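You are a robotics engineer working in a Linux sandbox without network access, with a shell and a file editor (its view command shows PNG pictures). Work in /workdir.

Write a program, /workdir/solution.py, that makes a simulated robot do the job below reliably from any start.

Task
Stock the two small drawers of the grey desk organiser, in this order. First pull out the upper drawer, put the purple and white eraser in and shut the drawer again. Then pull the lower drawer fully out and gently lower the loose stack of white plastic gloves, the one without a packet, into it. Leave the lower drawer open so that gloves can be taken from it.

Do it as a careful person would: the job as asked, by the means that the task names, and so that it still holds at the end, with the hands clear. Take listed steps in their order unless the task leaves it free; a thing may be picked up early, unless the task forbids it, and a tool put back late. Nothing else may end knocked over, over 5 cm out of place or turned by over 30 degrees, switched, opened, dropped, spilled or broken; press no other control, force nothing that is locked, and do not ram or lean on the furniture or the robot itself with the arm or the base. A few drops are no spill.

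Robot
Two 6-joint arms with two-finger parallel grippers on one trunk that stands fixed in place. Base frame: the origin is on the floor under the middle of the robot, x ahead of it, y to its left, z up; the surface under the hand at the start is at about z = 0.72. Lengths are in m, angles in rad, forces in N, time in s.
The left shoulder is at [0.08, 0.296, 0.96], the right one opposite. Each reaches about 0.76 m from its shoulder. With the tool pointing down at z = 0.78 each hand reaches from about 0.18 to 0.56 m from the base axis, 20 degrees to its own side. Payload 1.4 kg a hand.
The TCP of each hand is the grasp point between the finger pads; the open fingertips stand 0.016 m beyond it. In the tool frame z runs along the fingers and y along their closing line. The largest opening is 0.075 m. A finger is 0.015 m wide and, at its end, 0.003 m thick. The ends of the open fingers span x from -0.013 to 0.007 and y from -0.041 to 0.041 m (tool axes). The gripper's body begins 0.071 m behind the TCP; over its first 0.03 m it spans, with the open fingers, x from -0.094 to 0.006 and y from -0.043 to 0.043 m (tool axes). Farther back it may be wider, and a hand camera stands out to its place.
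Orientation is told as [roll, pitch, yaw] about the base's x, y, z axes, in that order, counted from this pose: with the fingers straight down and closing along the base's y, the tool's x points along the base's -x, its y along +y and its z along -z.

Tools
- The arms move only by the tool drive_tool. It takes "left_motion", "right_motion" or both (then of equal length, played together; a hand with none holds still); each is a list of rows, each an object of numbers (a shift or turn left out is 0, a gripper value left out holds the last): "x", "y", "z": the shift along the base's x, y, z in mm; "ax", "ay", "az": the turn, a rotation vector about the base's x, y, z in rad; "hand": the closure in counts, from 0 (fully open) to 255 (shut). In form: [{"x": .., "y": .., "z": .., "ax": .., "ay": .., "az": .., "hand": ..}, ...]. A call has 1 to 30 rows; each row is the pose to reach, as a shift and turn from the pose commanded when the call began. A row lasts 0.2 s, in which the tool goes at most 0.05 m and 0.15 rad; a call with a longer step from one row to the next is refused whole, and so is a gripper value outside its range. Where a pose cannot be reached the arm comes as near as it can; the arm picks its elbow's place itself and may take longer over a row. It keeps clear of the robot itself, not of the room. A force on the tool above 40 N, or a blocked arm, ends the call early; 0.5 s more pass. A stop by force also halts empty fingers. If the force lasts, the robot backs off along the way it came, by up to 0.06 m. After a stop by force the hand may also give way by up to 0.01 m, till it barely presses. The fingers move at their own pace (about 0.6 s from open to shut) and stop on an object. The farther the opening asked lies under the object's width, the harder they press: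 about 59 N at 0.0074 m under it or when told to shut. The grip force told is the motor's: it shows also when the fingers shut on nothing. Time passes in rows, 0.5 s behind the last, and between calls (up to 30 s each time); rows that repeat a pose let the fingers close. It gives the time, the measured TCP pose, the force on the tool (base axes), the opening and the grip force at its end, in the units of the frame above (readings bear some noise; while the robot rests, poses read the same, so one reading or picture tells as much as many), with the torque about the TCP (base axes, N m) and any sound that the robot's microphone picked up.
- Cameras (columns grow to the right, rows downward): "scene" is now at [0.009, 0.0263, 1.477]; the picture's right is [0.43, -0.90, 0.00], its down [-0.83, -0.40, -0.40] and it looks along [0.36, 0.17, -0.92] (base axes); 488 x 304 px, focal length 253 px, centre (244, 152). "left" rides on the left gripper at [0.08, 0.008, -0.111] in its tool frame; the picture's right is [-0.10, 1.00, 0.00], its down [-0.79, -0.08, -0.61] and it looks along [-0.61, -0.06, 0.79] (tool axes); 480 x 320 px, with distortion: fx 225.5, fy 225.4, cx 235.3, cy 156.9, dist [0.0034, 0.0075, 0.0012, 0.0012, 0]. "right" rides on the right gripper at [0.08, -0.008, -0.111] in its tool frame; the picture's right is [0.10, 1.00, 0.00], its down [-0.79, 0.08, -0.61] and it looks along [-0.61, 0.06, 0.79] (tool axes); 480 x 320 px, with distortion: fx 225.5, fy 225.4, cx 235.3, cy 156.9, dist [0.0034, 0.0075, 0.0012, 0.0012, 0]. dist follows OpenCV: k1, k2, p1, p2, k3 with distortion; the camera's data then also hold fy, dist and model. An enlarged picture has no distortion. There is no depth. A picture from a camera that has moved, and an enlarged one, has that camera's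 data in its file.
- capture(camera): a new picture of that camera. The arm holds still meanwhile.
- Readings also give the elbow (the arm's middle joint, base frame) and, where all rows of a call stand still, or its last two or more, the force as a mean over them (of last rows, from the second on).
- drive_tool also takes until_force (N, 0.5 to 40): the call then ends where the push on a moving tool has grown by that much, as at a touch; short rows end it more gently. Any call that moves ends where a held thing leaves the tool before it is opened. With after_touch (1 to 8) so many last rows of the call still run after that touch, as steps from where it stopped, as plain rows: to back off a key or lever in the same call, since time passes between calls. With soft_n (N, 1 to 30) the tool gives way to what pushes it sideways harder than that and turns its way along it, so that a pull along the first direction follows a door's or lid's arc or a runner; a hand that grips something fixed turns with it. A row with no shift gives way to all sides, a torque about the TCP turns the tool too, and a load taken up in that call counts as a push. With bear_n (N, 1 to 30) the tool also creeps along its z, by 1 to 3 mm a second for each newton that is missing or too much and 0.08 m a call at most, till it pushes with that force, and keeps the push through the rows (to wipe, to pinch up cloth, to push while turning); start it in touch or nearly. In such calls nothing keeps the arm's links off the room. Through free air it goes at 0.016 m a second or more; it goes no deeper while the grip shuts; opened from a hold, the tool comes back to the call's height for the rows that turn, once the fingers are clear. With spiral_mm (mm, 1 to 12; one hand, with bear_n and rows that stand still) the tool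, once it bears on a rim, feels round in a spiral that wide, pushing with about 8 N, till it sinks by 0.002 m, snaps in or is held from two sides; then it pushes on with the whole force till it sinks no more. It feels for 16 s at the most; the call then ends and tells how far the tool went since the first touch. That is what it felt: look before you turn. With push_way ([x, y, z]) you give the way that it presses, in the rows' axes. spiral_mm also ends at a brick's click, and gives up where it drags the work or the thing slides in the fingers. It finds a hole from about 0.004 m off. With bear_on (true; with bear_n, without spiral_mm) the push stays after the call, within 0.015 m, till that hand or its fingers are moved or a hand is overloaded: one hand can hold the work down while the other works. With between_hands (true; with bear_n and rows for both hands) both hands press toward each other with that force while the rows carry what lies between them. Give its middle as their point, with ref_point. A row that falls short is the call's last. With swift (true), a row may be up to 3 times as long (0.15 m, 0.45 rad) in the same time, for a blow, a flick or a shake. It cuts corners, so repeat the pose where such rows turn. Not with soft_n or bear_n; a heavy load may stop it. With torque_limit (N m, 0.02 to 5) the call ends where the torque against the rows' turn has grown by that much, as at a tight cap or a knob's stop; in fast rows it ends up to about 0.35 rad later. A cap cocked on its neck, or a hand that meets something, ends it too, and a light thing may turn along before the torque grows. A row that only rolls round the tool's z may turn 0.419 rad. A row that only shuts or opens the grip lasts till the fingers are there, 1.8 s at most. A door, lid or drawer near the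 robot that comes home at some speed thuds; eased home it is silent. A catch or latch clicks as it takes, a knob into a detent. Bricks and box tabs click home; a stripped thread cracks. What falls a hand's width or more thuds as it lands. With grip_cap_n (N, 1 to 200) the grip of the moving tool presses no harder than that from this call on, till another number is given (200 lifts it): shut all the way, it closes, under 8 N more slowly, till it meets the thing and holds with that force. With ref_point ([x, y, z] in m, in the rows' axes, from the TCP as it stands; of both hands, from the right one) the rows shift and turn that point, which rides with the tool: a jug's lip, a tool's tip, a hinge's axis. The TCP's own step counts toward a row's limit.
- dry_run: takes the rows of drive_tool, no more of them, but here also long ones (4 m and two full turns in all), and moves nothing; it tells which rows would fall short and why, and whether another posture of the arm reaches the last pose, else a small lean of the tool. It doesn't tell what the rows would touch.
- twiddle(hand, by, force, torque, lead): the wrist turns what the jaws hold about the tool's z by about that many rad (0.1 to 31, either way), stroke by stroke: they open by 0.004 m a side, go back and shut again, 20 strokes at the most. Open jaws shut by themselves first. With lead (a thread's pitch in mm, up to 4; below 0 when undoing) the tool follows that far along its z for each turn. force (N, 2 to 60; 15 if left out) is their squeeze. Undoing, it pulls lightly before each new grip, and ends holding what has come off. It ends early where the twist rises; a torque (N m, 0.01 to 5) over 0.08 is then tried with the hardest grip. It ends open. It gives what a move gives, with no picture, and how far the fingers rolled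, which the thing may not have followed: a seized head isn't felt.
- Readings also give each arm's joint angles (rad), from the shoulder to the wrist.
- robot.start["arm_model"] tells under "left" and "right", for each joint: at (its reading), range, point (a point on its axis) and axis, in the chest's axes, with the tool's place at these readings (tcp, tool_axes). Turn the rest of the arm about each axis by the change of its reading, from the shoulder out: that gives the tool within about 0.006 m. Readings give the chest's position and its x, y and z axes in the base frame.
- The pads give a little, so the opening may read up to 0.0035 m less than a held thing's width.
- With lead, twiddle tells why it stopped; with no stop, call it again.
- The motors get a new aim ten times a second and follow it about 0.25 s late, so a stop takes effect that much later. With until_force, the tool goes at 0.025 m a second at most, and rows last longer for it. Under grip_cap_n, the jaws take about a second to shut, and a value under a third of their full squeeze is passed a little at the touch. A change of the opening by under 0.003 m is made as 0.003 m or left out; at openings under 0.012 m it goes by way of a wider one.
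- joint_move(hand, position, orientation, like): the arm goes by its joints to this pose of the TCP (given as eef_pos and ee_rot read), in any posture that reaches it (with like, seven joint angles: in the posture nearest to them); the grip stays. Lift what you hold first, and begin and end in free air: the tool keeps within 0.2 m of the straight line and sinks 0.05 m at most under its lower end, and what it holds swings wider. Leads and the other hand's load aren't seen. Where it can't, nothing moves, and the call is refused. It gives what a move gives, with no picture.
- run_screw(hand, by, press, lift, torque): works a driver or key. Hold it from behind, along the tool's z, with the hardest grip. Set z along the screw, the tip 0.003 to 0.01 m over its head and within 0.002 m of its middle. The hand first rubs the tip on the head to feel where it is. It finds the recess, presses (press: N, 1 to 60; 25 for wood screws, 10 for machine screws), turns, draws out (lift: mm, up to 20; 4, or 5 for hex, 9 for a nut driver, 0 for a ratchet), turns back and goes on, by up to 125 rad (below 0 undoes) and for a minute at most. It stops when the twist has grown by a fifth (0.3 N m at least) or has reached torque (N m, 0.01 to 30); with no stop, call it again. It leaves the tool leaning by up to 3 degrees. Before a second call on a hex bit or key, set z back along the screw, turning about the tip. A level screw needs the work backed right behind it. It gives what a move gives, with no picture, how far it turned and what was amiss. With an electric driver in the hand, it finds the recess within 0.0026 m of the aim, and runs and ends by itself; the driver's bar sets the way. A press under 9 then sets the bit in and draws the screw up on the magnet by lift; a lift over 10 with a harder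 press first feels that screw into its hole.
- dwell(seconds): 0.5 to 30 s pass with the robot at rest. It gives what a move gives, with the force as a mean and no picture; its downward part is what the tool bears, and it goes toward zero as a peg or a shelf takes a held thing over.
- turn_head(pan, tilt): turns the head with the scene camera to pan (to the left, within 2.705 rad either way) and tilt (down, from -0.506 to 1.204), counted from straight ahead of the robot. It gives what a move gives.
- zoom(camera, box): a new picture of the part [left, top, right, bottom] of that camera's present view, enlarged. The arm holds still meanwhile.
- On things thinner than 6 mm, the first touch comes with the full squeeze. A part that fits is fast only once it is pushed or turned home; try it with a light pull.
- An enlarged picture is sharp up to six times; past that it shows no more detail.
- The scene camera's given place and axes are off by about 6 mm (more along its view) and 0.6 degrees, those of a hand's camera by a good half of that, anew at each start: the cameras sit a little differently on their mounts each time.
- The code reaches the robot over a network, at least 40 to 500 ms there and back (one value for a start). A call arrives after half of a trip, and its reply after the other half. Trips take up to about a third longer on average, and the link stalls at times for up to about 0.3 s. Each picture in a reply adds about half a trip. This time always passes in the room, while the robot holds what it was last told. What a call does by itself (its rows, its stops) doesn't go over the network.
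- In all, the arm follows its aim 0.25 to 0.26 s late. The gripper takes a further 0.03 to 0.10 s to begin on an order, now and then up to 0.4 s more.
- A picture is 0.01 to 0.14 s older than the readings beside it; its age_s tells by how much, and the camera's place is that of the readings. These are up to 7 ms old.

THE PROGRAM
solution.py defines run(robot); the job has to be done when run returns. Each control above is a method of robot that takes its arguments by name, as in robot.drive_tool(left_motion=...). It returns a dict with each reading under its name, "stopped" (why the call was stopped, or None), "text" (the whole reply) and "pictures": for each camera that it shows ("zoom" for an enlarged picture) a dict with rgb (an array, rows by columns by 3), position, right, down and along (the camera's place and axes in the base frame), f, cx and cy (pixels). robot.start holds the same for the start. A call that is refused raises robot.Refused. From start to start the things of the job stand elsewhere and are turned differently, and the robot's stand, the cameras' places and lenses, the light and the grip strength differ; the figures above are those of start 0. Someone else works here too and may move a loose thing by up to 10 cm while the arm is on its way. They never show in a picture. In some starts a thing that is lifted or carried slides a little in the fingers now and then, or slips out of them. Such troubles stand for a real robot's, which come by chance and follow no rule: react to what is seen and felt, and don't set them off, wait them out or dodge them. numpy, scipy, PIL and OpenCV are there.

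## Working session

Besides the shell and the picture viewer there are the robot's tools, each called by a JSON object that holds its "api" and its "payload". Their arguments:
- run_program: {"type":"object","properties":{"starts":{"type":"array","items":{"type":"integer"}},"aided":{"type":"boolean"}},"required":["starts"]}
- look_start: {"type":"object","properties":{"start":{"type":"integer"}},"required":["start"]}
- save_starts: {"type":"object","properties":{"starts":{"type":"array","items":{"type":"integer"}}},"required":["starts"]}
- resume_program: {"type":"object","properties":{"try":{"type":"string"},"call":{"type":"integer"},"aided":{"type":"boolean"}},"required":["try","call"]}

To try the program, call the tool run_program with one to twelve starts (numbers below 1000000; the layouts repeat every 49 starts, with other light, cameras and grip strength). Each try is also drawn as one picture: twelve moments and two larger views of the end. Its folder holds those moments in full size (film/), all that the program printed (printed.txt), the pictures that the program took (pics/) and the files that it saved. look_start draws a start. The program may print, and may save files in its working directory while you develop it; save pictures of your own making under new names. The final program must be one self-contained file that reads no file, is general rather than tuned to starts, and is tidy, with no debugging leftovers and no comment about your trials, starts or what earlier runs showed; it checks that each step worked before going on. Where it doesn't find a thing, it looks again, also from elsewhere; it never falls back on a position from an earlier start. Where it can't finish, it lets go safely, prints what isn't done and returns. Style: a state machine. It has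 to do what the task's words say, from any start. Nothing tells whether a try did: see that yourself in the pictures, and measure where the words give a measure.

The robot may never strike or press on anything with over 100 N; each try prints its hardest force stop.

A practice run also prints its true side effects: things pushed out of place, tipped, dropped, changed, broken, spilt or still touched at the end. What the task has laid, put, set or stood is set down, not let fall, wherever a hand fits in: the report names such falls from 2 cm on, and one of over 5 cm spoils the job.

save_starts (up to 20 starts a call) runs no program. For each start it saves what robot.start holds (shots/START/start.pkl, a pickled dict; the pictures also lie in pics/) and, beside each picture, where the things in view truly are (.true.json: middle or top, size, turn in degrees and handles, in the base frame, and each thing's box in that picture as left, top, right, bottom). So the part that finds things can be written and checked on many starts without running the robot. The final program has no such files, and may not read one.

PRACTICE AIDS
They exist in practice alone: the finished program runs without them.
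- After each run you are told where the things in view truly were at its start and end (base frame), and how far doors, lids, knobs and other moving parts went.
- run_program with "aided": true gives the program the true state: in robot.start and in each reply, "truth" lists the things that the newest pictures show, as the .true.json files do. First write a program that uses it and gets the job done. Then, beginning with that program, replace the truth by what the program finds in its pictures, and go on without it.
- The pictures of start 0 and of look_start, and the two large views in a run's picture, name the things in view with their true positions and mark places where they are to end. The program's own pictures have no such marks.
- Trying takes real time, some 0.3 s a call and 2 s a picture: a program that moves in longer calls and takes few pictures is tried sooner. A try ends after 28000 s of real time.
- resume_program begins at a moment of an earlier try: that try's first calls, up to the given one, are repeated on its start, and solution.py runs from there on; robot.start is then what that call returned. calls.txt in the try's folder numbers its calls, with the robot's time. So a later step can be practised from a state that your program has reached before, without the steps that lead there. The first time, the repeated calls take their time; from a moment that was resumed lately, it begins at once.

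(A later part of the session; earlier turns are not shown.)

```bash
cd /workdir; cat > solution.py <<'E'
import numpy as np, pickle
from PIL import Image
def proj(p,P):
    d=np.array(P)-p['position']; z=d@p['along']
    return p['cx']+p['f']*(d@p['right'])/z, p['cy']+p['f']*(d@p['down'])/z
def run(robot):
    s=robot.start
    print(s.keys()); print(s.get('truth'))
    p=s['pictures']['scene']
    for P,w in (([0.6,0.12,0.78],70),([0.554,0.188,0.79],30),([0.403,-0.021,0.723],40),([0.382,0.304,0.726],30)):
        u,v=proj(p,P)
        r=robot.zoom(camera='scene',box=[int(u-w),int(v-w*0.7),int(u+w),int(v+w*0.7)])
        print(r['text']); print({k:(v if k!='rgb' else v.shape) for k,v in r['pictures']['zoom'].items()})
    r=robot.drive_tool(left_motion=[{'x':10*i,'y':-6*i,'z':-12*i,'ay':-0.02*i} for i in range(1,11)])
    print(r['text']); print(r.keys(), r['pictures'].keys())
    r=robot.capture(camera='left')
    print(r['text'])
    p=r['pictures']['left']
    for P,w in (([0.554,0.188,0.79],70),):
        u,v=proj(p,P)
        r=robot.zoom(camera='left',box=[int(u-w),int(v-w*0.7),int(u+w),int(v+w*0.7)])
        print(r['text']); print({k:(v if k!='rgb' else v.shape) for k,v in r['pictures']['zoom'].items()})
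    r=robot.dry_run(left_motion=[{'x':400}])
    print(r)
E
```

```text
(no output)
```

{"api": "run_program", "payload": {"starts": [0], "aided": true}}

```text
start 0: the program ran to its end; ended at 8 s after 8 calls; force stops 0; side effects: none; picture: runs/005_start0/film.png
truly, at the start (base frame, m): upper organiser drawer middle [0.645, 0.188, 0.789], slid to 0.0 (shut 0.0, open 0.145); eraser middle [0.382, 0.304, 0.726], turned 136.0 degrees; lower organiser drawer middle [0.645, 0.188, 0.739], slid to 0.0 (shut 0.0, open 0.145); loose stack of plastic gloves middle [0.403, -0.021, 0.723], its own corners [[0.336, -0.078, 0.722], [0.469, -0.08, 0.723], [0.459, 0.059, 0.723], [0.328, 0.039, 0.722]], 100% lying open; lower drawer top [0.646, 0.188, 0.728], turned -90.0 degrees; pen middle [0.588, -0.415, 0.725], turned -84.0 degrees; pen middle [0.618, -0.41, 0.725], turned -94.0 degrees; marker pen middle [0.653, -0.42, 0.729], turned -87.0 degrees; glue stick middle [0.7, -0.372, 0.768], turned -70.0 degrees; antiseptic tube middle [0.75, -0.455, 0.776], turned -120.0 degrees; lid middle [0.81, -0.445, 0.81], turned -130.0 degrees
truly, at the end (base frame, m): upper organiser drawer middle [0.645, 0.188, 0.789], slid to 0.0 (shut 0.0, open 0.145); eraser middle [0.382, 0.304, 0.726], turned 136.0 degrees; lower organiser drawer middle [0.645, 0.188, 0.739], slid to 0.0 (shut 0.0, open 0.145); loose stack of plastic gloves middle [0.403, -0.021, 0.723], its own corners [[0.336, -0.078, 0.722], [0.469, -0.08, 0.723], [0.459, 0.059, 0.723], [0.328, 0.039, 0.722]], 100% lying open; lower drawer top [0.646, 0.188, 0.728], turned -90.0 degrees; pen middle [0.588, -0.415, 0.725], turned -84.0 degrees; pen middle [0.618, -0.41, 0.725], turned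 -94.0 degrees; desk organiser middle [0.65, 0.1, 0.776], turned -90.0 degrees; marker pen middle [0.653, -0.42, 0.729], turned -87.0 degrees; glue stick middle [0.7, -0.372, 0.768], turned -70.0 degrees; antiseptic tube middle [0.75, -0.455, 0.776], turned -120.0 degrees; lid middle [0.81, -0.445, 0.81], turned -130.0 degrees
truly, parts that move: upper organiser drawer slides from 0 (shut) to 145 (open) mm: 0 at the start, 0 to 0 on the way, 0 at the end; lower organiser drawer slides from 0 (shut) to 145 (open) mm: 0 at the start, 0 to 0 on the way, 0 at the end
array([0.0994, 0.995 , 0.0083]), 'down': array([ 0.6556, -0.0718,  0.7517]), 'along': array([ 0.7485, -0.0692, -0.6595]), 'f': 736.2, 'cx': 208.5, 'cy': 133.6, 'age_s': 0.025, 'rgb': (320, 480, 3)}
{'stopped': None, 'text': 'left hand would fall short: row 1 (row 1: joint 4 at its end (1 is at the shoulder); short by 0.251 m and 0.0 rad; no clear posture reaches the last pose from here)', 'left hand would fall short': 'row 1 (row 1: joint 4 at its end (1 is at the shoulder); short by 0.251 m and 0.0 rad; no clear posture reaches the last pose from here)', 'truth': [{'name': 'upper organiser drawer', 'centre': [0.645, 0.188, 0.789], 'handles': [[0.554, 0.188, 0.82]], 'moves': 'slides', 'axis': [-1.0, 0.0, 0.0], 'now': 0.0, 'shut_open': [0.0, 0.145]}, {'name': 'eraser', 'centre': [0.382, 0.304, 0.726], 'size': [0.062, 0.022, 0.012], 'yaw': 136.0, 'tilt': 0, 'foot_top_z': [0.72, 0.732]}, {'name': 'lower organiser drawer', 'centre': [0.645, 0.188, 0.739], 'handles': [[0.554, 0.188, 0.769]], 'moves': 'slides', 'axis': [-1.0, 0.0, 0.0], 'now': 0.0, 'shut_open': [0.0, 0.145]}, {'name': 'loose stack of plastic gloves', 'centre': [0.403, -0.021, 0.723], 'corners': [[0.469, -0.08, 0.723], [0.459, 0.059, 0.723], [0.328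, 0.039, 0.722], [0.336, -0.078, 0.722]], 'top_z': 0.726, 'own_corners': [[0.336, -0.078, 0.722], [0.469, -0.08, 0.723], [0.459, 0.059, 0.723], [0.328, 0.039, 0.722]], 'lies_open': 1.0}, {'name': 'lower drawer', 'top': [0.646, 0.188, 0.728], 'size': [0.092, 0.172], 'yaw': -90.0}, {'name': 'pen', 'centre': [0.588, -0.415, 0.725], 'size': [0.142, 0.012, 0.01], 'yaw': -84.0, 'tilt': 0, 'foot_top_z': [0.72, 0.73]}, {'name': 'pen', 'centre': [0.618, -0.41, 0.725], 'size': [0.142, 0.012, 0.01], 'yaw': -94.0, 'tilt': 0, 'foot_top_z': [0.72, 0.73]}, {'name': 'desk organiser', 'centre': [0.65, 0.1, 0.776], 'size': [0.286, 0.184, 0.113], 'yaw': -90.0, 'tilt': 0, 'foot_top_z': [0.72, 0.833]}, {'name': 'marker pen', 'centre': [0.653, -0.42, 0.729], 'size': [0.135, 0.02, 0.018], 'yaw': -87.0, 'tilt': 0, 'foot_top_z': [0.72, 0.738]}, {'name': 'glue stick', 'centre': [0.7, -0.372, 0.768], 'size': [0.025, 0.024, 0.097], 'yaw': -70.0, 'tilt': 0, 'foot_top_z': [0.72, 0.817]}, {'name': 'antiseptic tube', 'centre': [0.75, -0.455, 0.776], 'size': [0.04, 0.026, 0.112], 'yaw': -120.0, 'tilt': 0, 'foot_top_z': [0.72, 0.832]}, {'name': 'lid', 'centre': [0.81, -0.445, 0.81], 'size': [0.044, 0.044, 0.018], 'yaw': -130.0, 'tilt': 0, 'foot_top_z': [0.801, 0.819]}], 'pictures': {}}
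```

```bash
cd /workdir/runs/005_start0; ls -R; cat calls.txt; cut -c1-700 printed.txt
```

```text
.:
calls.txt
film
film.png
pics
printed.txt
solution.py

./film:
00_0s.png
01_0s.png
02_0s.png
03_6s.png
04_6s.png
05_6s.png
06_6s.png
07_6s.png
08_6s.png
09_8s.png
10_8s.png
11_8s.png

./pics:
000_left.json
000_left.png
000_right.json
000_right.png
000_scene.json
000_scene.png
001_zoom.json
001_zoom.png
002_zoom.json
002_zoom.png
003_zoom.json
003_zoom.png
004_zoom.json
004_zoom.png
007_left.json
007_left.png
008_zoom.json
008_zoom.png
1 0.3 s zoom
2 1.0 s zoom
3 1.8 s zoom
4 2.6 s zoom
5 5.9 s drive_tool
6 6.4 s capture
7 7.2 s zoom
8 8.0 s dry_run
dict_keys(['stopped', 'text', 'time', 'left_eef_pos', 'left_ee_rot', 'left_wrist_force', 'left_torque', 'left_width', 'left_grip_force', 'left_joint angles', 'left_elbow', 'right_eef_pos', 'right_ee_rot', 'right_wrist_force', 'right_torque', 'right_width', 'right_grip_force', 'right_joint angles', 'right_elbow', 'chest position', 'chest axes', 'head pan, tilt', 'truth', 'pictures', 'arm_model'])
[{'name': 'upper organiser drawer', 'centre': [0.645, 0.188, 0.789], 'handles': [[0.554, 0.188, 0.82]], 'moves': 'slides', 'axis': [-1.0, 0.0, 0.0], 'now': 0.0, 'shut_open': [0.0, 0.145]}, {'name': 'eraser', 'centre': [0.382, 0.304, 0.726], 'size': [0.062, 0.022, 0.012], 'yaw': 136.0, 'tilt': 0, 'foot_top_z': [0.72, 0.732]}, {'name': 'lower organiser drawer', 'centre': [0.645, 0.188, 0.739], 'handles': [[0.554, 0.188, 0.769]], 'moves': 'slides', 'axis': [-1.0, 0.0, 0.0], 'now': 0.0, 'shut_open': [0.0, 0.145]}, {'name': 'loose stack of plastic gloves', 'centre': [0.403, -0.021, 0.723], 'corners': [[0.469, -0.08, 0.723], [0.459, 0.059, 0.723], [0.328, 0.039, 0.722], [0.336, -0.078, 0.722]], 't
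3.10 times; it has an f, cx and cy of its own
{'position': array([0.009 , 0.0263, 1.477 ]), 'right': array([ 0.4312, -0.9022,  0.    ]), 'down': array([-0.8279, -0.3957, -0.3976]), 'along': array([ 0.3587,  0.1715, -0.9176]), 'f': 784.4, 'cx': 92.0, 'cy': 378.4, 'age_s': 0.047, 'rgb': (304, 488, 3)}
7.24 times; it has an f, cx and cy of its own
{'position': array([0.009 , 0.0263, 1.477 ]), 'right': array([ 0.4312, -0.9022,  0.    ]), 'down': array([-0.8279, -0.3957, -0.3976]), 'along': array([ 0.3587,  0.1715, -0.9176]), 'f': 1830.3, 'cx': 55.8, 'cy': 673.1, 'age_s': 0.022, 'rgb': (304, 488, 3)}
5.43 times; it has an f, cx and cy of its own
{'position': array([0.009 , 0.0263, 1.477 ]), 'right': array([ 0.4312, -0.9022,  0.    ]), 'down': array([-0.8279, -0.3957, -0.3976]), 'along': array([ 0.3587,  0.1715, -0.9176]), 'f': 1372.7, 'cx': -108.9, 'cy': 168.3, 'age_s': 0.024, 'rgb': (304, 488, 3)}
7.24 times; it has an f, cx and cy of its own
{'position': array([0.009 , 0.0263, 1.477 ]), 'right': array([ 0.4312, -0.9022,  0.    ]), 'down': array([-0.8279, -0.3957, -0.3976]), 'along': array([ 0.3587,  0.1715, -0.9176]), 'f': 1830.3, 'cx': 439.4, 'cy': 405.3, 'age_s': 0.053, 'rgb': (304, 488, 3)}
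time: 5.9
left_eef_pos: [0.4059, 0.1878, 0.8969]
left_ee_rot: [-0.01, -0.192, -0.002]
left_wrist_force: [-4.4, 1.9, 0.2]
left_torque: [-0.02, 0.0, -0.04]
left_width: 0.075
left_grip_force: 0.0
left_joint angles: [0.3, 0.375, 0.0, 1.695, 0.885, 1.618, 0.293]
left_elbow: [0.171, 0.265, 1.2059]
right_eef_pos: [0.3968, -0.2973, 0.8843]
right_ee_rot: [0.007, 0.0, 0.009]
right_wrist_force: [1.1, -0.4, 0.5]
right_torque: [0.03, 0.01, -0.01]
right_width: 0.075
right_grip_force: 0.0
right_joint angles: [0.005, 0.466, 0.0, 1.63, 1.045, 1.564, -0.003]
right_elbow: [0.1989, -0.2989, 1.1959]
left joints allow a turn about the tool's z of: [2.443, -1.745]
chest position: [0.0, 0.0001, 0.96]
chest axes: [[1.0, 0.0, 0.0], [0.0, 1.0, 0.0], [0.0, 0.0, 1.0]]
head pan, tilt: [0.445, 1.162]
dict_keys(['stopped', 'text', 'time', 'left_eef_pos', 'left_ee_rot', 'left_wrist_force', 'left_torque', 'left_width', 'left_grip_force', 'left_joint angles', 'left_elbow', 'right_eef_pos', 'right_ee_rot', 'right_wrist_force', 'right_torque', 'right_width', 'right_grip_force', 'right_joint angles', 'right_elbow', "left joints allow a turn about the tool's z of", 'chest position', 'chest axes', 'head pan, tilt', 'truth', 'pictures']) dict_keys([])
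taken
3.26 times; it has an f, cx and cy of its own
{'position': array([0.3063, 0.1962, 0.9906]), 'right': array([0.0994, 0.995 , 0.0083]), 'down': array([ 0.6556, -0.0718,  0.7517]), 'along': array([ 0.7485, -0.0692, -0.6595]), 'f': 736.2, 'cx': 208.5, 'cy': 133.6, 'age_s': 0.025, 'rgb': (320, 480, 3)}
{'stopped': None, 'text': 'left hand would fall short: row 1 (row 1: joint 4 at its end (1 is at the shoulder); short by 0.251 m and 0.0 rad; no clear posture reaches the last pose from here)', 'left hand would fall short': 'row 1 (row 1: joint 4 at its end (1 is at the shoulder); short by 0.251 m and 0.0 rad; no clear posture reaches the last pose from here)', 'truth': [{'name': 'upper organiser drawer', 'centre': [0.645, 0.188, 0.789], 'handles': [[0.554, 0.188, 0.82]], 'moves': 'slides', 'axis': [-1.0, 0.0, 0.0], 'now': 0.0, 'shut_open': [0.0, 0.145]}, {'name': 'eraser', 'centre': [0.382, 0.304, 0.726], 'size': [0.062, 0.022, 0.012], 'yaw': 136.0, 'tilt': 0, 'foot_top_z': [0.72, 0.732]}, 
```

```bash
cd /workdir; cat > dev/mont.py <<'E'
import sys
from PIL import Image, ImageDraw
def mont(files,out,cols=2,scale=2,label=True):
    ims=[Image.open(f).convert('RGB') for f in files]
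    w=max(i.width for i in ims); h=max(i.height for i in ims)
    w=int(w*scale);h=int(h*scale)
    rows=(len(ims)+cols-1)//cols
    W=Image.new('RGB',(w*cols,h*rows))
    for k,(i,f) in enumerate(zip(ims,files)):
        i=i.resize((int(i.width*scale),int(i.height*scale)),Image.BICUBIC)
        if label: ImageDraw.Draw(i).text((3,3),'/'.join(f.split('/')[-3:]),fill=(255,255,0))
        W.paste(i,(w*(k%cols),h*(k//cols)))
    W.save(out)
if __name__=='__main__':
    mont(sys.argv[4:],sys.argv[1],int(sys.argv[2]),float(sys.argv[3]))
E
python3 dev/mont.py tmp/a.png 2 1.7 runs/005_start0/pics/00{1,2,3,4}_zoom.png runs/005_start0/pics/007_left.png runs/005_start0/pics/008_zoom.png
```

```text
(no output)
```

View /workdir/tmp/a.png

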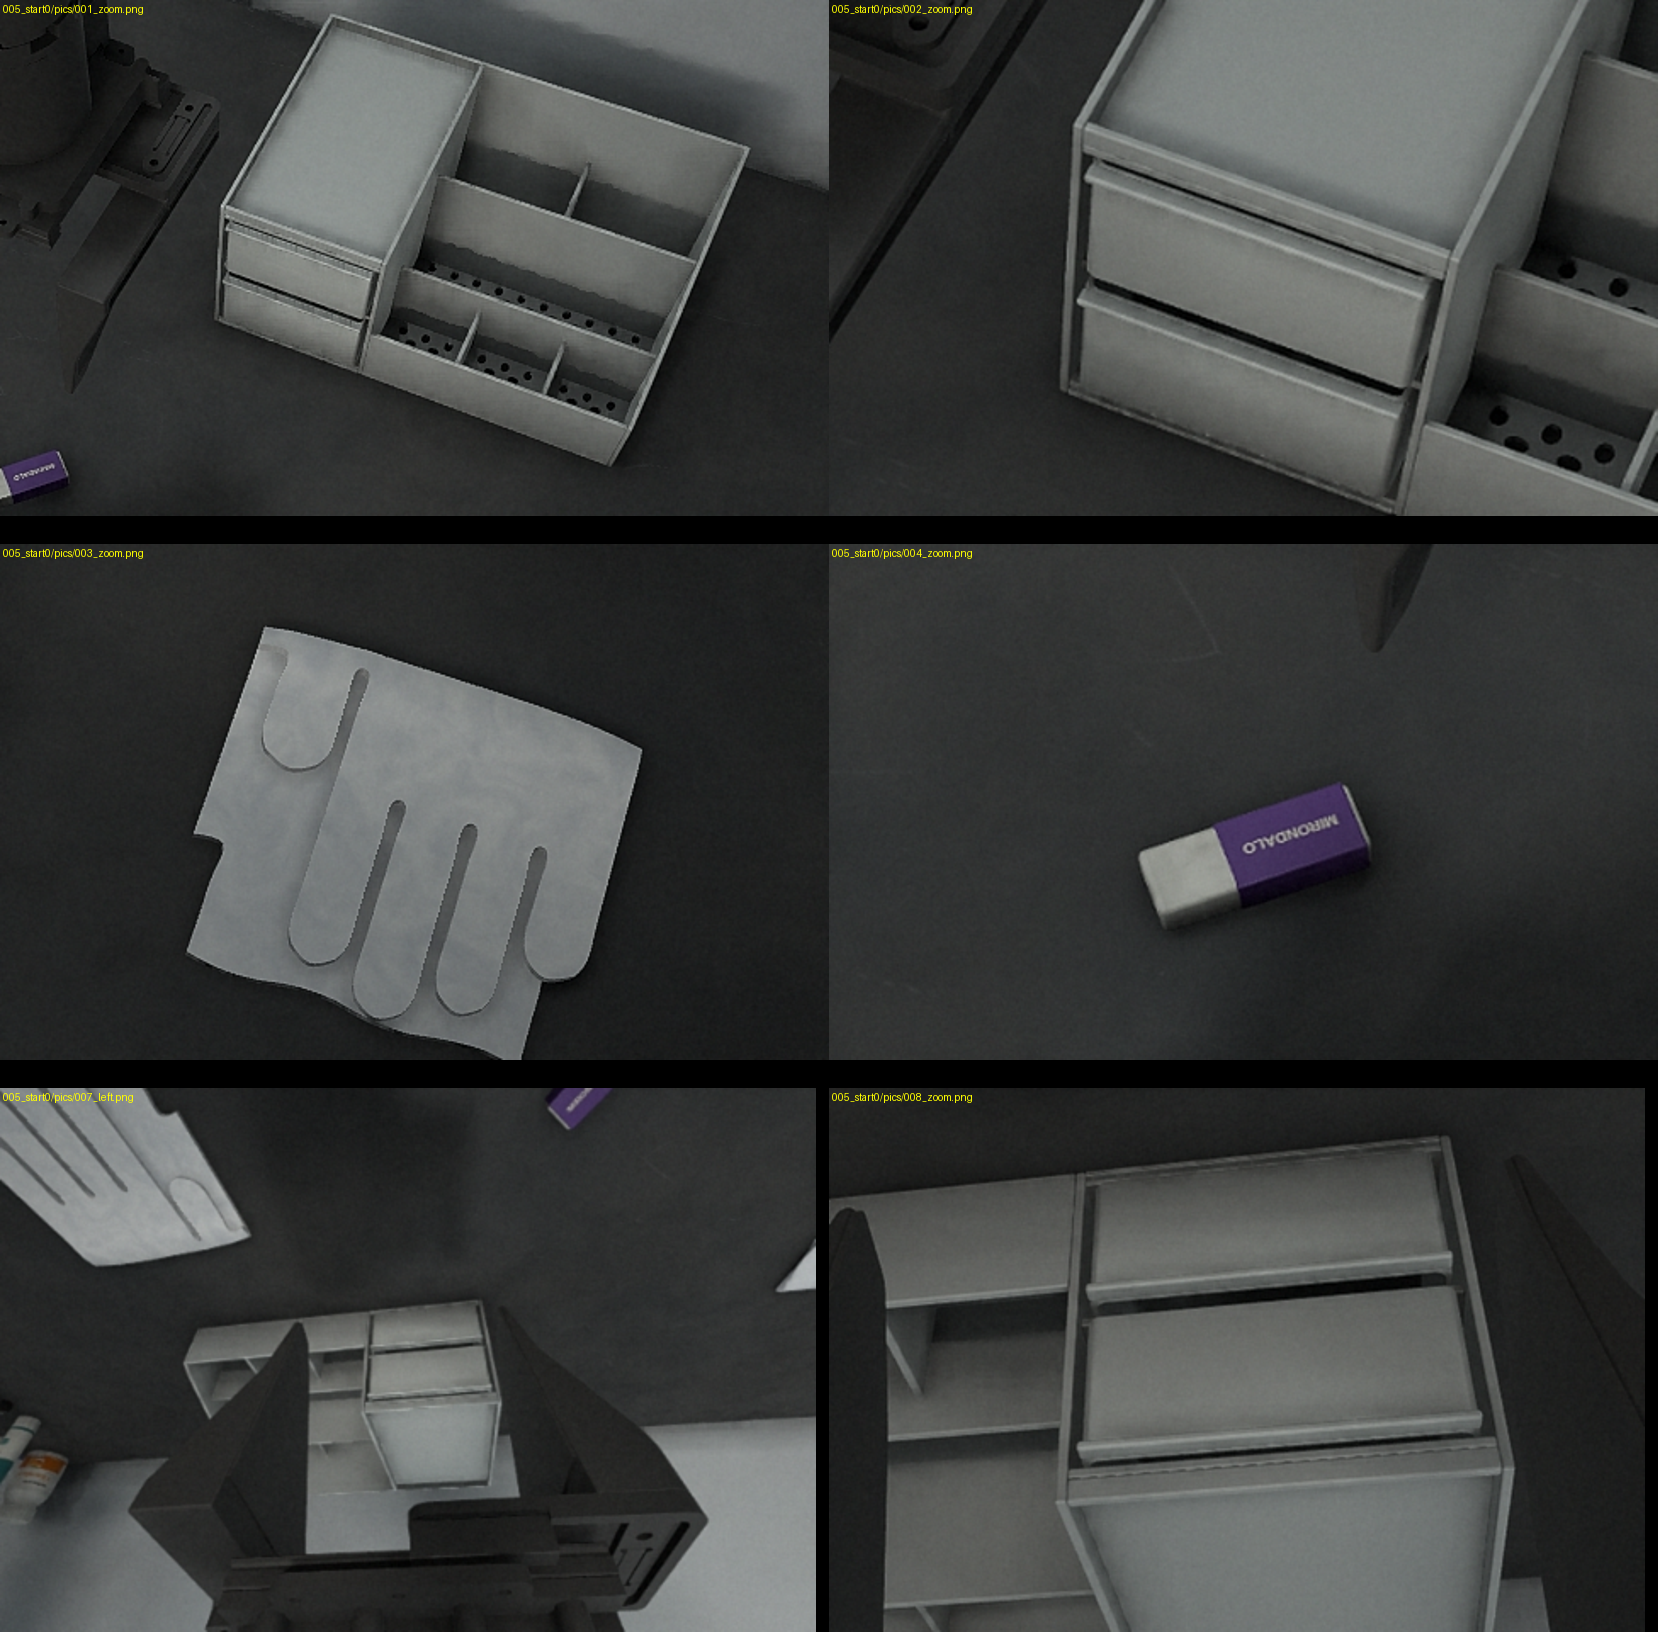

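View /workdir/runs/005_start0/film.png

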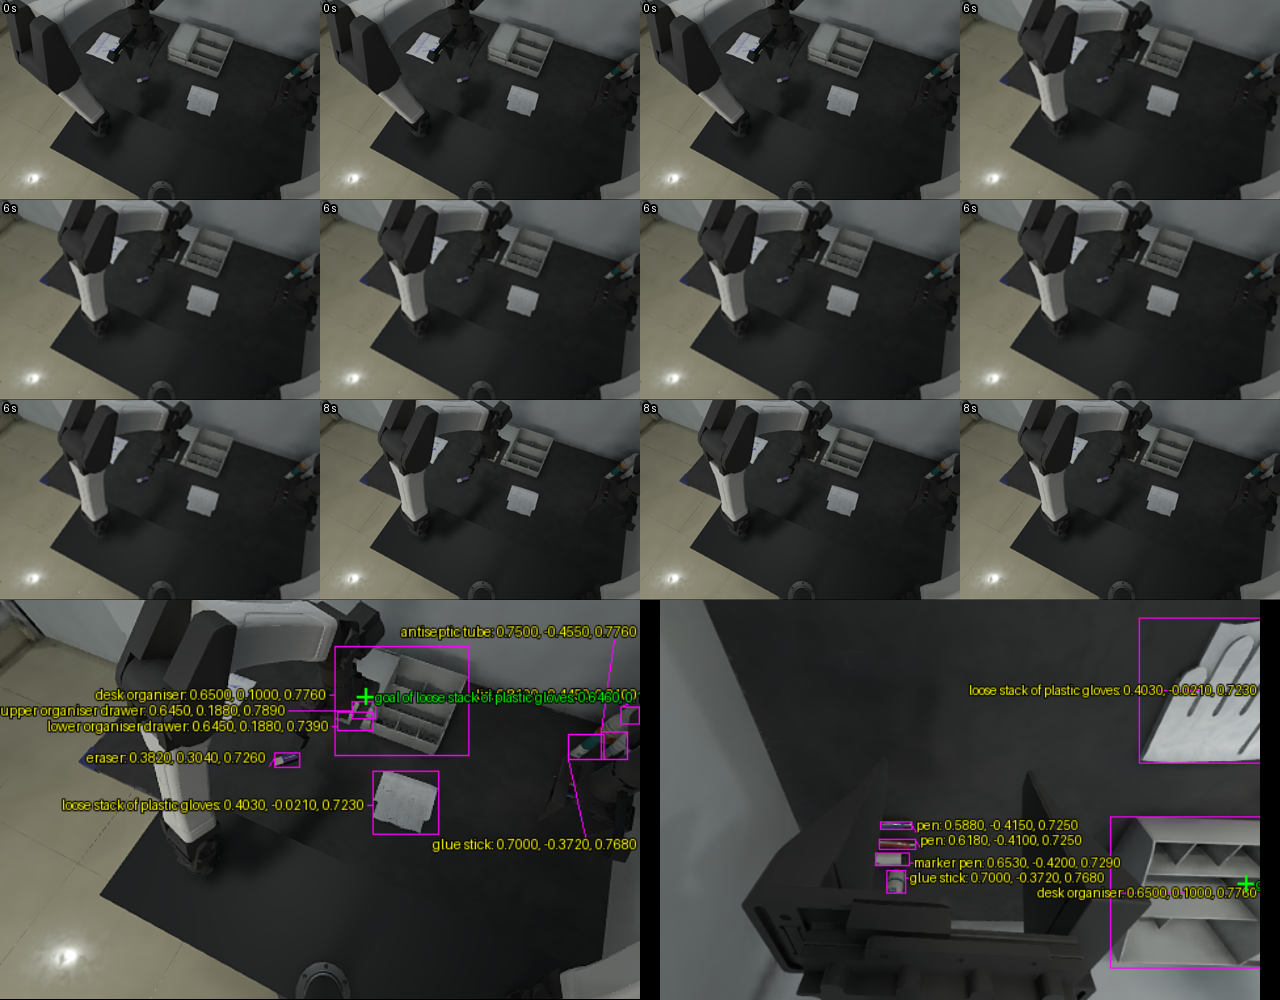

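```bash
cd /workdir; cat > dev/kin.py <<'E'
import numpy as np, pickle
from scipy.spatial.transform import Rotation as Rot
from scipy.optimize import least_squares
R0=np.diag([-1.,1.,-1.])
def rpy2R(r): return Rot.from_euler('xyz',r).as_matrix()@R0
def R2rpy(R): return Rot.from_matrix(R@R0.T).as_euler('xyz')
class Kin:
    def __init__(s,m,chest=(0,0,0.96)):
        s.at=np.array(m['at']);s.rng=np.array(m['range']);s.pt=np.array(m['point'])+chest;s.ax=np.array(m['axis'])
        s.tcp=np.array(m['tcp'])+chest; s.R=np.array(m['tool_axes']).T
        s.idx=[0,1,3,4,5,6]
    def fk(s,q,pts=False):
        R=np.eye(3);t=np.zeros(3);P=[]
        for i in s.idx:
            a=s.ax[i]/np.linalg.norm(s.ax[i])
            P.append(R@s.pt[i]+t)
            Ri=Rot.from_rotvec(a*(q[i]-s.at[i])).as_matrix()
            t=t+R@(s.pt[i]-Ri@s.pt[i]);R=R@Ri
        if pts: return R@s.tcp+t,R@s.R,P
        return R@s.tcp+t,R@s.R
    def ik(s,p,R,q0=None):
        q0=s.at.copy() if q0 is None else np.array(q0,float)
        def f(x):
            q=np.zeros(7);q[s.idx]=x;pp,RR=s.fk(q)
            return np.r_[pp-p,0.2*Rot.from_matrix(RR@R.T).as_rotvec()]
        lo,hi=s.rng[s.idx].T
        r=least_squares(f,np.clip(q0[s.idx],lo+1e-3,hi-1e-3),bounds=(lo,hi))
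        q=np.zeros(7);q[s.idx]=r.x
        return q,np.linalg.norm(r.fun)
def load(h='left',st=0):
    d=pickle.load(open(f'/workdir/shots/{st}/start.pkl','rb'))
    return Kin(d['arm_model'][h])
if __name__=='__main__':
    k=load()
    print(k.R, rpy2R([-0.003, 0.014, -0.002]))
    p,R=k.fk([0.3, 0.375, 0.0, 1.695, 0.885, 1.618, 0.293]);print(p,R2rpy(R))
    for st in (1,2,3):
        d=pickle.load(open(f'/workdir/shots/{st}/start.pkl','rb'))
        p,R=k.fk(d['left_joint angles']);print(p,R2rpy(R),d['left_eef_pos'],d['left_ee_rot'])
    p,R,P=k.fk(k.at,True)
    for x in P: print(np.round(R.T@(x-p),4))
E
python3 dev/kin.py
```

```text
[[-0.9999  0.001  -0.014 ]
 [ 0.0011  1.     -0.0031]
 [ 0.014  -0.0031 -0.9999]] [[-0.9999      0.00195799 -0.01400545]
 [ 0.0019998   0.99999358 -0.00297199]
 [ 0.01399954 -0.0029997  -0.9998975 ]]
[0.40613469 0.18792802 0.89672857] [-0.00931274 -0.19223022 -0.00171348]
[0.28439212 0.27342309 1.01199171] [-5.06619216e-03 -3.15932982e-03 -3.71581930e-05] [0.2842, 0.2733, 1.0121] [-0.006, -0.004, 0.002]
[0.26916284 0.28474438 1.01175947] [-5.86983877e-03  1.57224734e-02 -3.09617543e-05] [0.2694, 0.2848, 1.0117] [-0.006, 0.016, 0.0]
[0.32021789 0.28861759 1.01266084] [-4.82910049e-03 -2.46334269e-03 -3.68419320e-05] [0.3201, 0.2886, 1.0123] [-0.006, -0.002, 0.0]
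[0.2438 0.053  0.0959]
[0.2247 0.0493 0.0547]
[ 0.2024  0.0438 -0.2083]
[-0.0438 -0.0005 -0.2402]
[-0.0829 -0.007  -0.1663]
[-4.40e-02 -1.00e-04 -1.31e-01]
```

```bash
cd /workdir; cat > dev/lib0.py <<'E'
import numpy as np, pickle
from scipy.spatial.transform import Rotation as Rot
np.set_printoptions(precision=4,suppress=True,linewidth=160)
R0=np.diag([-1.,1.,-1.])
def rpy2R(r): return Rot.from_euler('xyz',r).as_matrix()@R0
def R2rpy(R): return Rot.from_matrix(R@R0.T).as_euler('xyz')
def rv(v): return Rot.from_rotvec(v).as_matrix()
def Rx(d): return rv([np.radians(d),0,0])
def Ry(d): return rv([0,np.radians(d),0])
def Rz(d): return rv([0,0,np.radians(d)])
def proj(p,P):
    d=np.array(P)-p['position']; z=d@p['along']
    return p['cx']+p['f']*(d@p['right'])/z, p['cy']+p['f']*(d@p['down'])/z
class Bot:
    def __init__(s,robot):
        s.r=robot; s.last=robot.start; s.n=0; s.log=[]
        s.cmd={h:s.pose(h) for h in ('left','right')}
    def pose(s,h='left'):
        return np.array(s.last[h+'_eef_pos']),rpy2R(s.last[h+'_ee_rot'])
    def show(s,h='left',tag=''):
        l=s.last
        print(tag,'t',l['time'],'p',l[h+'_eef_pos'],'cmd',s.cmd[h][0],'rerr',np.round(np.degrees(Rot.from_matrix(s.pose(h)[1]@s.cmd[h][1].T).as_rotvec()),1),'F',l[h+'_wrist_force'],'w',l[h+'_width'],l[h+'_grip_force'],'q',l[h+'_joint angles'],'stop',l['stopped'],
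          {k:v for k,v in l.items() if not k.startswith(('left_','right_','chest','head','text','truth','pictures','time','stopped','left j','right j','arm_model'))},[(t['name'][:5],t['now']) for t in l.get('truth',[]) if 'now' in t])
    def goto(s,p,R=None,h='left',hand=None,step=0.03,astep=0.1,hold=0,tag='',**kw):
        p0,Ra=s.cmd[h]; p=np.array(p,float)
        R=Ra if R is None else R
        w=Rot.from_matrix(R@Ra.T).as_rotvec(); d=p-p0
        n=int(max(1,np.ceil(np.linalg.norm(d)/step),np.ceil(np.linalg.norm(w)/astep)))
        k=0
        while k<n:
            m=min(30-hold,n-k)
            rows=[]
            for i in list(range(1,m+1))+[m]*hold:
                r=dict(zip(('x','y','z','ax','ay','az'),map(float,np.r_[d*i/n*1000,w*i/n])))
                if hand is not None: r['hand']=hand
                rows.append(r)
            s.last=s.r.drive_tool(**{h+'_motion':rows},**kw)
            k+=m
            if s.last['stopped']:
                s.cmd[h]=s.pose(h); s.show(h,tag); return False
        s.cmd[h]=(p,R); s.show(h,tag); return True
    def grip(s,v,h='left',n=1,**kw):
        s.last=s.r.drive_tool(**{h+'_motion':[{'hand':v}]*n},**kw); s.show(h,'grip')
    def keep(s,r,key):
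        p=r['pictures'][key]
        s.log.append(dict(pic=p,state={k:v for k,v in s.last.items() if k not in('pictures','truth')},truth=r.get('truth')))
        pickle.dump(s.log,open('log.pkl','wb'))
        return p
    def cap(s,c): 
        s.pic=getattr(s,'pic',{}); s.pic[c]=s.keep(s.r.capture(camera=c),c); return s.pic[c]
    def zoom(s,c,P,w):
        p=s.pic[c]; u,v=proj(p,P); H,W=p['rgb'].shape[:2]; hh=w*H/W
        u=np.clip(u,w,W-w);v=np.clip(v,hh,H-hh)
        return s.keep(s.r.zoom(camera=c,box=[int(u-w),int(v-hh),int(u+w),int(v+hh)]),'zoom')
    def truth(s,name):
        for t in s.last['truth']:
            if t['name'].startswith(name): return t
E
cat > dev/e1.py <<'E'
def run(robot):
    b=Bot(robot)
    H=np.array([0.554,0.188,0.795])
    R=Rx(-45)@Rz(-90)@R0
    print(R)
    b.goto([0.5,0.33,0.92],R)
    for P in ([0.53,0.29,0.81],[0.50,0.27,0.78],[0.545,0.275,0.76]):
        b.goto(P,R)
        b.cap('left'); b.zoom('left',[0.556,0.235,0.795],70)
        b.zoom('left',[0.556,0.235,0.77],35)
    b.goto([0.45,0.3,0.87],R)
    R=Ry(-45)@R0
    b.goto([0.45,0.19,0.85],R)
    for P in ([0.50,0.19,0.83],[0.50,0.19,0.77]):
        b.goto(P,R)
        b.cap('left'); b.zoom('left',[0.556,0.188,0.78],90)
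        b.zoom('left',[0.556,0.22,0.77],35)
E
cat dev/lib0.py dev/e1.py > solution.py
python3 - <<'E'
import sys; sys.path.insert(0,'/workdir/dev')
from kin import *
from lib0 import Rx,Ry,Rz
k=load()
for P in ([0.5,0.33,0.92],[0.53,0.29,0.81],[0.545,0.275,0.76]):
    print(k.ik(np.array(P),Rx(-45)@Rz(-90)@R0))
for P in ([0.45,0.19,0.85],[0.5,0.19,0.77]):
    print(k.ik(np.array(P),Ry(-45)@R0))
print(Rx(-45)@Rz(-90)@R0)
E
```

```text
(array([-0.2558,  0.8136,  0.    ,  1.0031,  1.5359,  0.8169, -1.9016]), np.float64(0.006129911521124432))
(array([-0.1613,  1.0177,  0.    ,  1.062 ,  1.2212,  0.7982, -1.7969]), np.float64(4.574861481491238e-09))
(array([-0.1261,  1.1492,  0.    ,  1.0095,  1.108 ,  0.7933, -1.7481]), np.float64(1.469818831280186e-08))
(array([ 0.3478,  0.2327,  0.    ,  2.2879, -0.1335,  1.8142,  0.251 ]), np.float64(9.856654040229283e-10))
(array([ 0.3018,  0.61  ,  0.    ,  2.1449, -0.3755,  1.7825,  0.2167]), np.float64(1.501721112022409e-08))
[[-0.      1.      0.    ]
 [ 0.7071  0.     -0.7071]
 [-0.7071 -0.     -0.7071]]
```

{"api": "run_program", "payload": {"starts": [0], "aided": true}}

```text
start 0: the program ran to its end; ended at 31 s after 23 calls; force stops 0; side effects: none; picture: runs/006_start0/film.png
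truly, at the start (base frame, m): upper organiser drawer middle [0.645, 0.188, 0.789], slid to 0.0 (shut 0.0, open 0.145); eraser middle [0.382, 0.304, 0.726], turned 136.0 degrees; lower organiser drawer middle [0.645, 0.188, 0.739], slid to 0.0 (shut 0.0, open 0.145); loose stack of plastic gloves middle [0.403, -0.021, 0.723], its own corners [[0.336, -0.078, 0.722], [0.469, -0.08, 0.723], [0.459, 0.059, 0.723], [0.328, 0.039, 0.722]], 100% lying open; lower drawer top [0.646, 0.188, 0.728], turned -90.0 degrees; pen middle [0.588, -0.415, 0.725], turned -84.0 degrees; pen middle [0.618, -0.41, 0.725], turned -94.0 degrees; marker pen middle [0.653, -0.42, 0.729], turned -87.0 degrees; glue stick middle [0.7, -0.372, 0.768], turned -70.0 degrees; antiseptic tube middle [0.75, -0.455, 0.776], turned -120.0 degrees; lid middle [0.81, -0.445, 0.81], turned -130.0 degrees
truly, at the end (base frame, m): upper organiser drawer middle [0.645, 0.188, 0.789], slid to 0.0 (shut 0.0, open 0.145); eraser middle [0.382, 0.304, 0.726], turned 136.0 degrees; lower organiser drawer middle [0.645, 0.188, 0.739], slid to 0.0 (shut 0.0, open 0.145); loose stack of plastic gloves middle [0.403, -0.021, 0.723], its own corners [[0.336, -0.078, 0.722], [0.469, -0.08, 0.723], [0.459, 0.059, 0.723], [0.328, 0.039, 0.722]], 100% lying open; lower drawer top [0.646, 0.188, 0.728], turned -90.0 degrees; desk organiser middle [0.65, 0.1, 0.776], turned -90.0 degrees; pen middle [0.588, -0.415, 0.725], turned -84.0 degrees; pen middle [0.618, -0.41, 0.725], turned -94.0 degrees; marker pen middle [0.653, -0.42, 0.729], turned -87.0 degrees; glue stick middle [0.7, -0.372, 0.768], turned -70.0 degrees; antiseptic tube middle [0.75, -0.455, 0.776], turned -120.0 degrees; lid middle [0.81, -0.445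, 0.81], turned -130.0 degrees
truly, parts that move: upper organiser drawer slides from 0 (shut) to 145 (open) mm: 0 at the start, 0 to 0 on the way, 0 at the end; lower organiser drawer slides from 0 (shut) to 145 (open) mm: 0 at the start, 0 to 0 on the way, 0 at the end
[[-0.      1.      0.    ]
 [ 0.7071  0.     -0.7071]
 [-0.7071 -0.     -0.7071]]
 t 4.4 p [0.4917, 0.326, 0.9239] cmd [0.5  0.33 0.92] rerr [1.7 1.  2.7] F [-9.7, -4.0, -2.3] w 0.075 0.0 q [-0.246, 0.784, 0.0, 1.025, 1.532, 0.838, -1.84] stop None {'left hand out of reach, approached as far as the arm can': 'row 18 (row 18: joint 4 at its end (1 is at the shoulder); short by 0.007 m and 0.052 rad)'} [('upper', 0.0), ('lower', 0.0)]
 t 6.4 p [0.526, 0.2903, 0.8168] cmd [0.53 0.29 0.81] rerr [ 1.9 -0.2  2.6] F [0.4, 1.3, 2.1] w 0.075 0.1 q [-0.154, 0.941, 0.0, 1.166, 1.133, 0.824, -1.719] stop None {} [('upper', 0.0), ('lower', 0.0)]
 t 10.2 p [0.4928, 0.2705, 0.7761] cmd [0.5  0.27 0.78] rerr [1.8 1.1 2.6] F [6.4, 2.2, -1.3] w 0.075 0.0 q [-0.12, 0.883, 0.0, 1.456, 0.895, 0.82, -1.676] stop None {} [('upper', 0.0), ('lower', 0.0)]
 t 14.1 p [0.5383, 0.2753, 0.7646] cmd [0.545 0.275 0.76 ] rerr [1.8 0.4 2.6] F [-7.3, -1.8, 1.7] w 0.075 0.1 q [-0.119, 1.072, 0.0, 1.133, 1.012, 0.82, -1.672] stop None {} [('upper', 0.0), ('lower', 0.0)]
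 t 18.4 p [0.4454, 0.2959, 0.8676] cmd [0.45 0.3  0.87] rerr [1.2 1.1 2.6] F [6.4, 1.1, -2.0] w 0.075 0.1 q [-0.202, 0.595, 0.0, 1.571, 1.141, 0.822, -1.785] stop None {} [('upper', 0.0), ('lower', 0.0)]
 t 22.6 p [0.4434, 0.188, 0.8528] cmd [0.45 0.19 0.85] rerr [-0.8  0.9  2.2] F [-3.4, 1.1, -0.5] w 0.075 0.0 q [0.361, 0.211, 0.0, 2.286, -0.089, 1.836, 0.304] stop None {} [('upper', 0.0), ('lower', 0.0)]
 t 24.1 p [0.4899, 0.1874, 0.8322] cmd [0.5  0.19 0.83] rerr [-0.6  1.4  2.7] F [-5.2, 0.7, 1.4] w 0.075 0.0 q [0.319, 0.408, 0.0, 2.11, -0.106, 1.815, 0.278] stop None {} [('upper', 0.0), ('lower', 0.0)]
 t 27.9 p [0.4956, 0.1857, 0.7769] cmd [0.5  0.19 0.77] rerr [-0.8  0.7  2.7] F [-0.4, -1.3, 2.8] w 0.075 0.1 q [0.319, 0.583, 0.0, 2.14, -0.323, 1.813, 0.278] stop None {} [('upper', 0.0), ('lower', 0.0)]
```

```bash
cd /workdir; ls runs/006_start0 runs/006_start0/pics; P=runs/006_start0/pics; python3 dev/mont.py tmp/a.png 3 1.35 $(ls $P/*.png | tail -n +4)
```

```text
runs/006_start0:
calls.txt
film
film.png
log.pkl
pics
printed.txt
solution.py

runs/006_start0/pics:
000_left.json
000_left.png
000_right.json
000_right.png
000_scene.json
000_scene.png
004_left.json
004_left.png
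005_zoom.json
005_zoom.png
006_zoom.json
006_zoom.png
008_left.json
008_left.png
009_zoom.json
009_zoom.png
011_zoom.json
011_zoom.png
013_left.json
013_left.png
014_zoom.json
014_zoom.png
015_zoom.json
015_zoom.png
021_left.json
021_left.png
022_zoom.json
022_zoom.png
023_zoom.json
023_zoom.png
025_left.json
025_left.png
026_zoom.json
026_zoom.png
028_zoom.json
028_zoom.png
```

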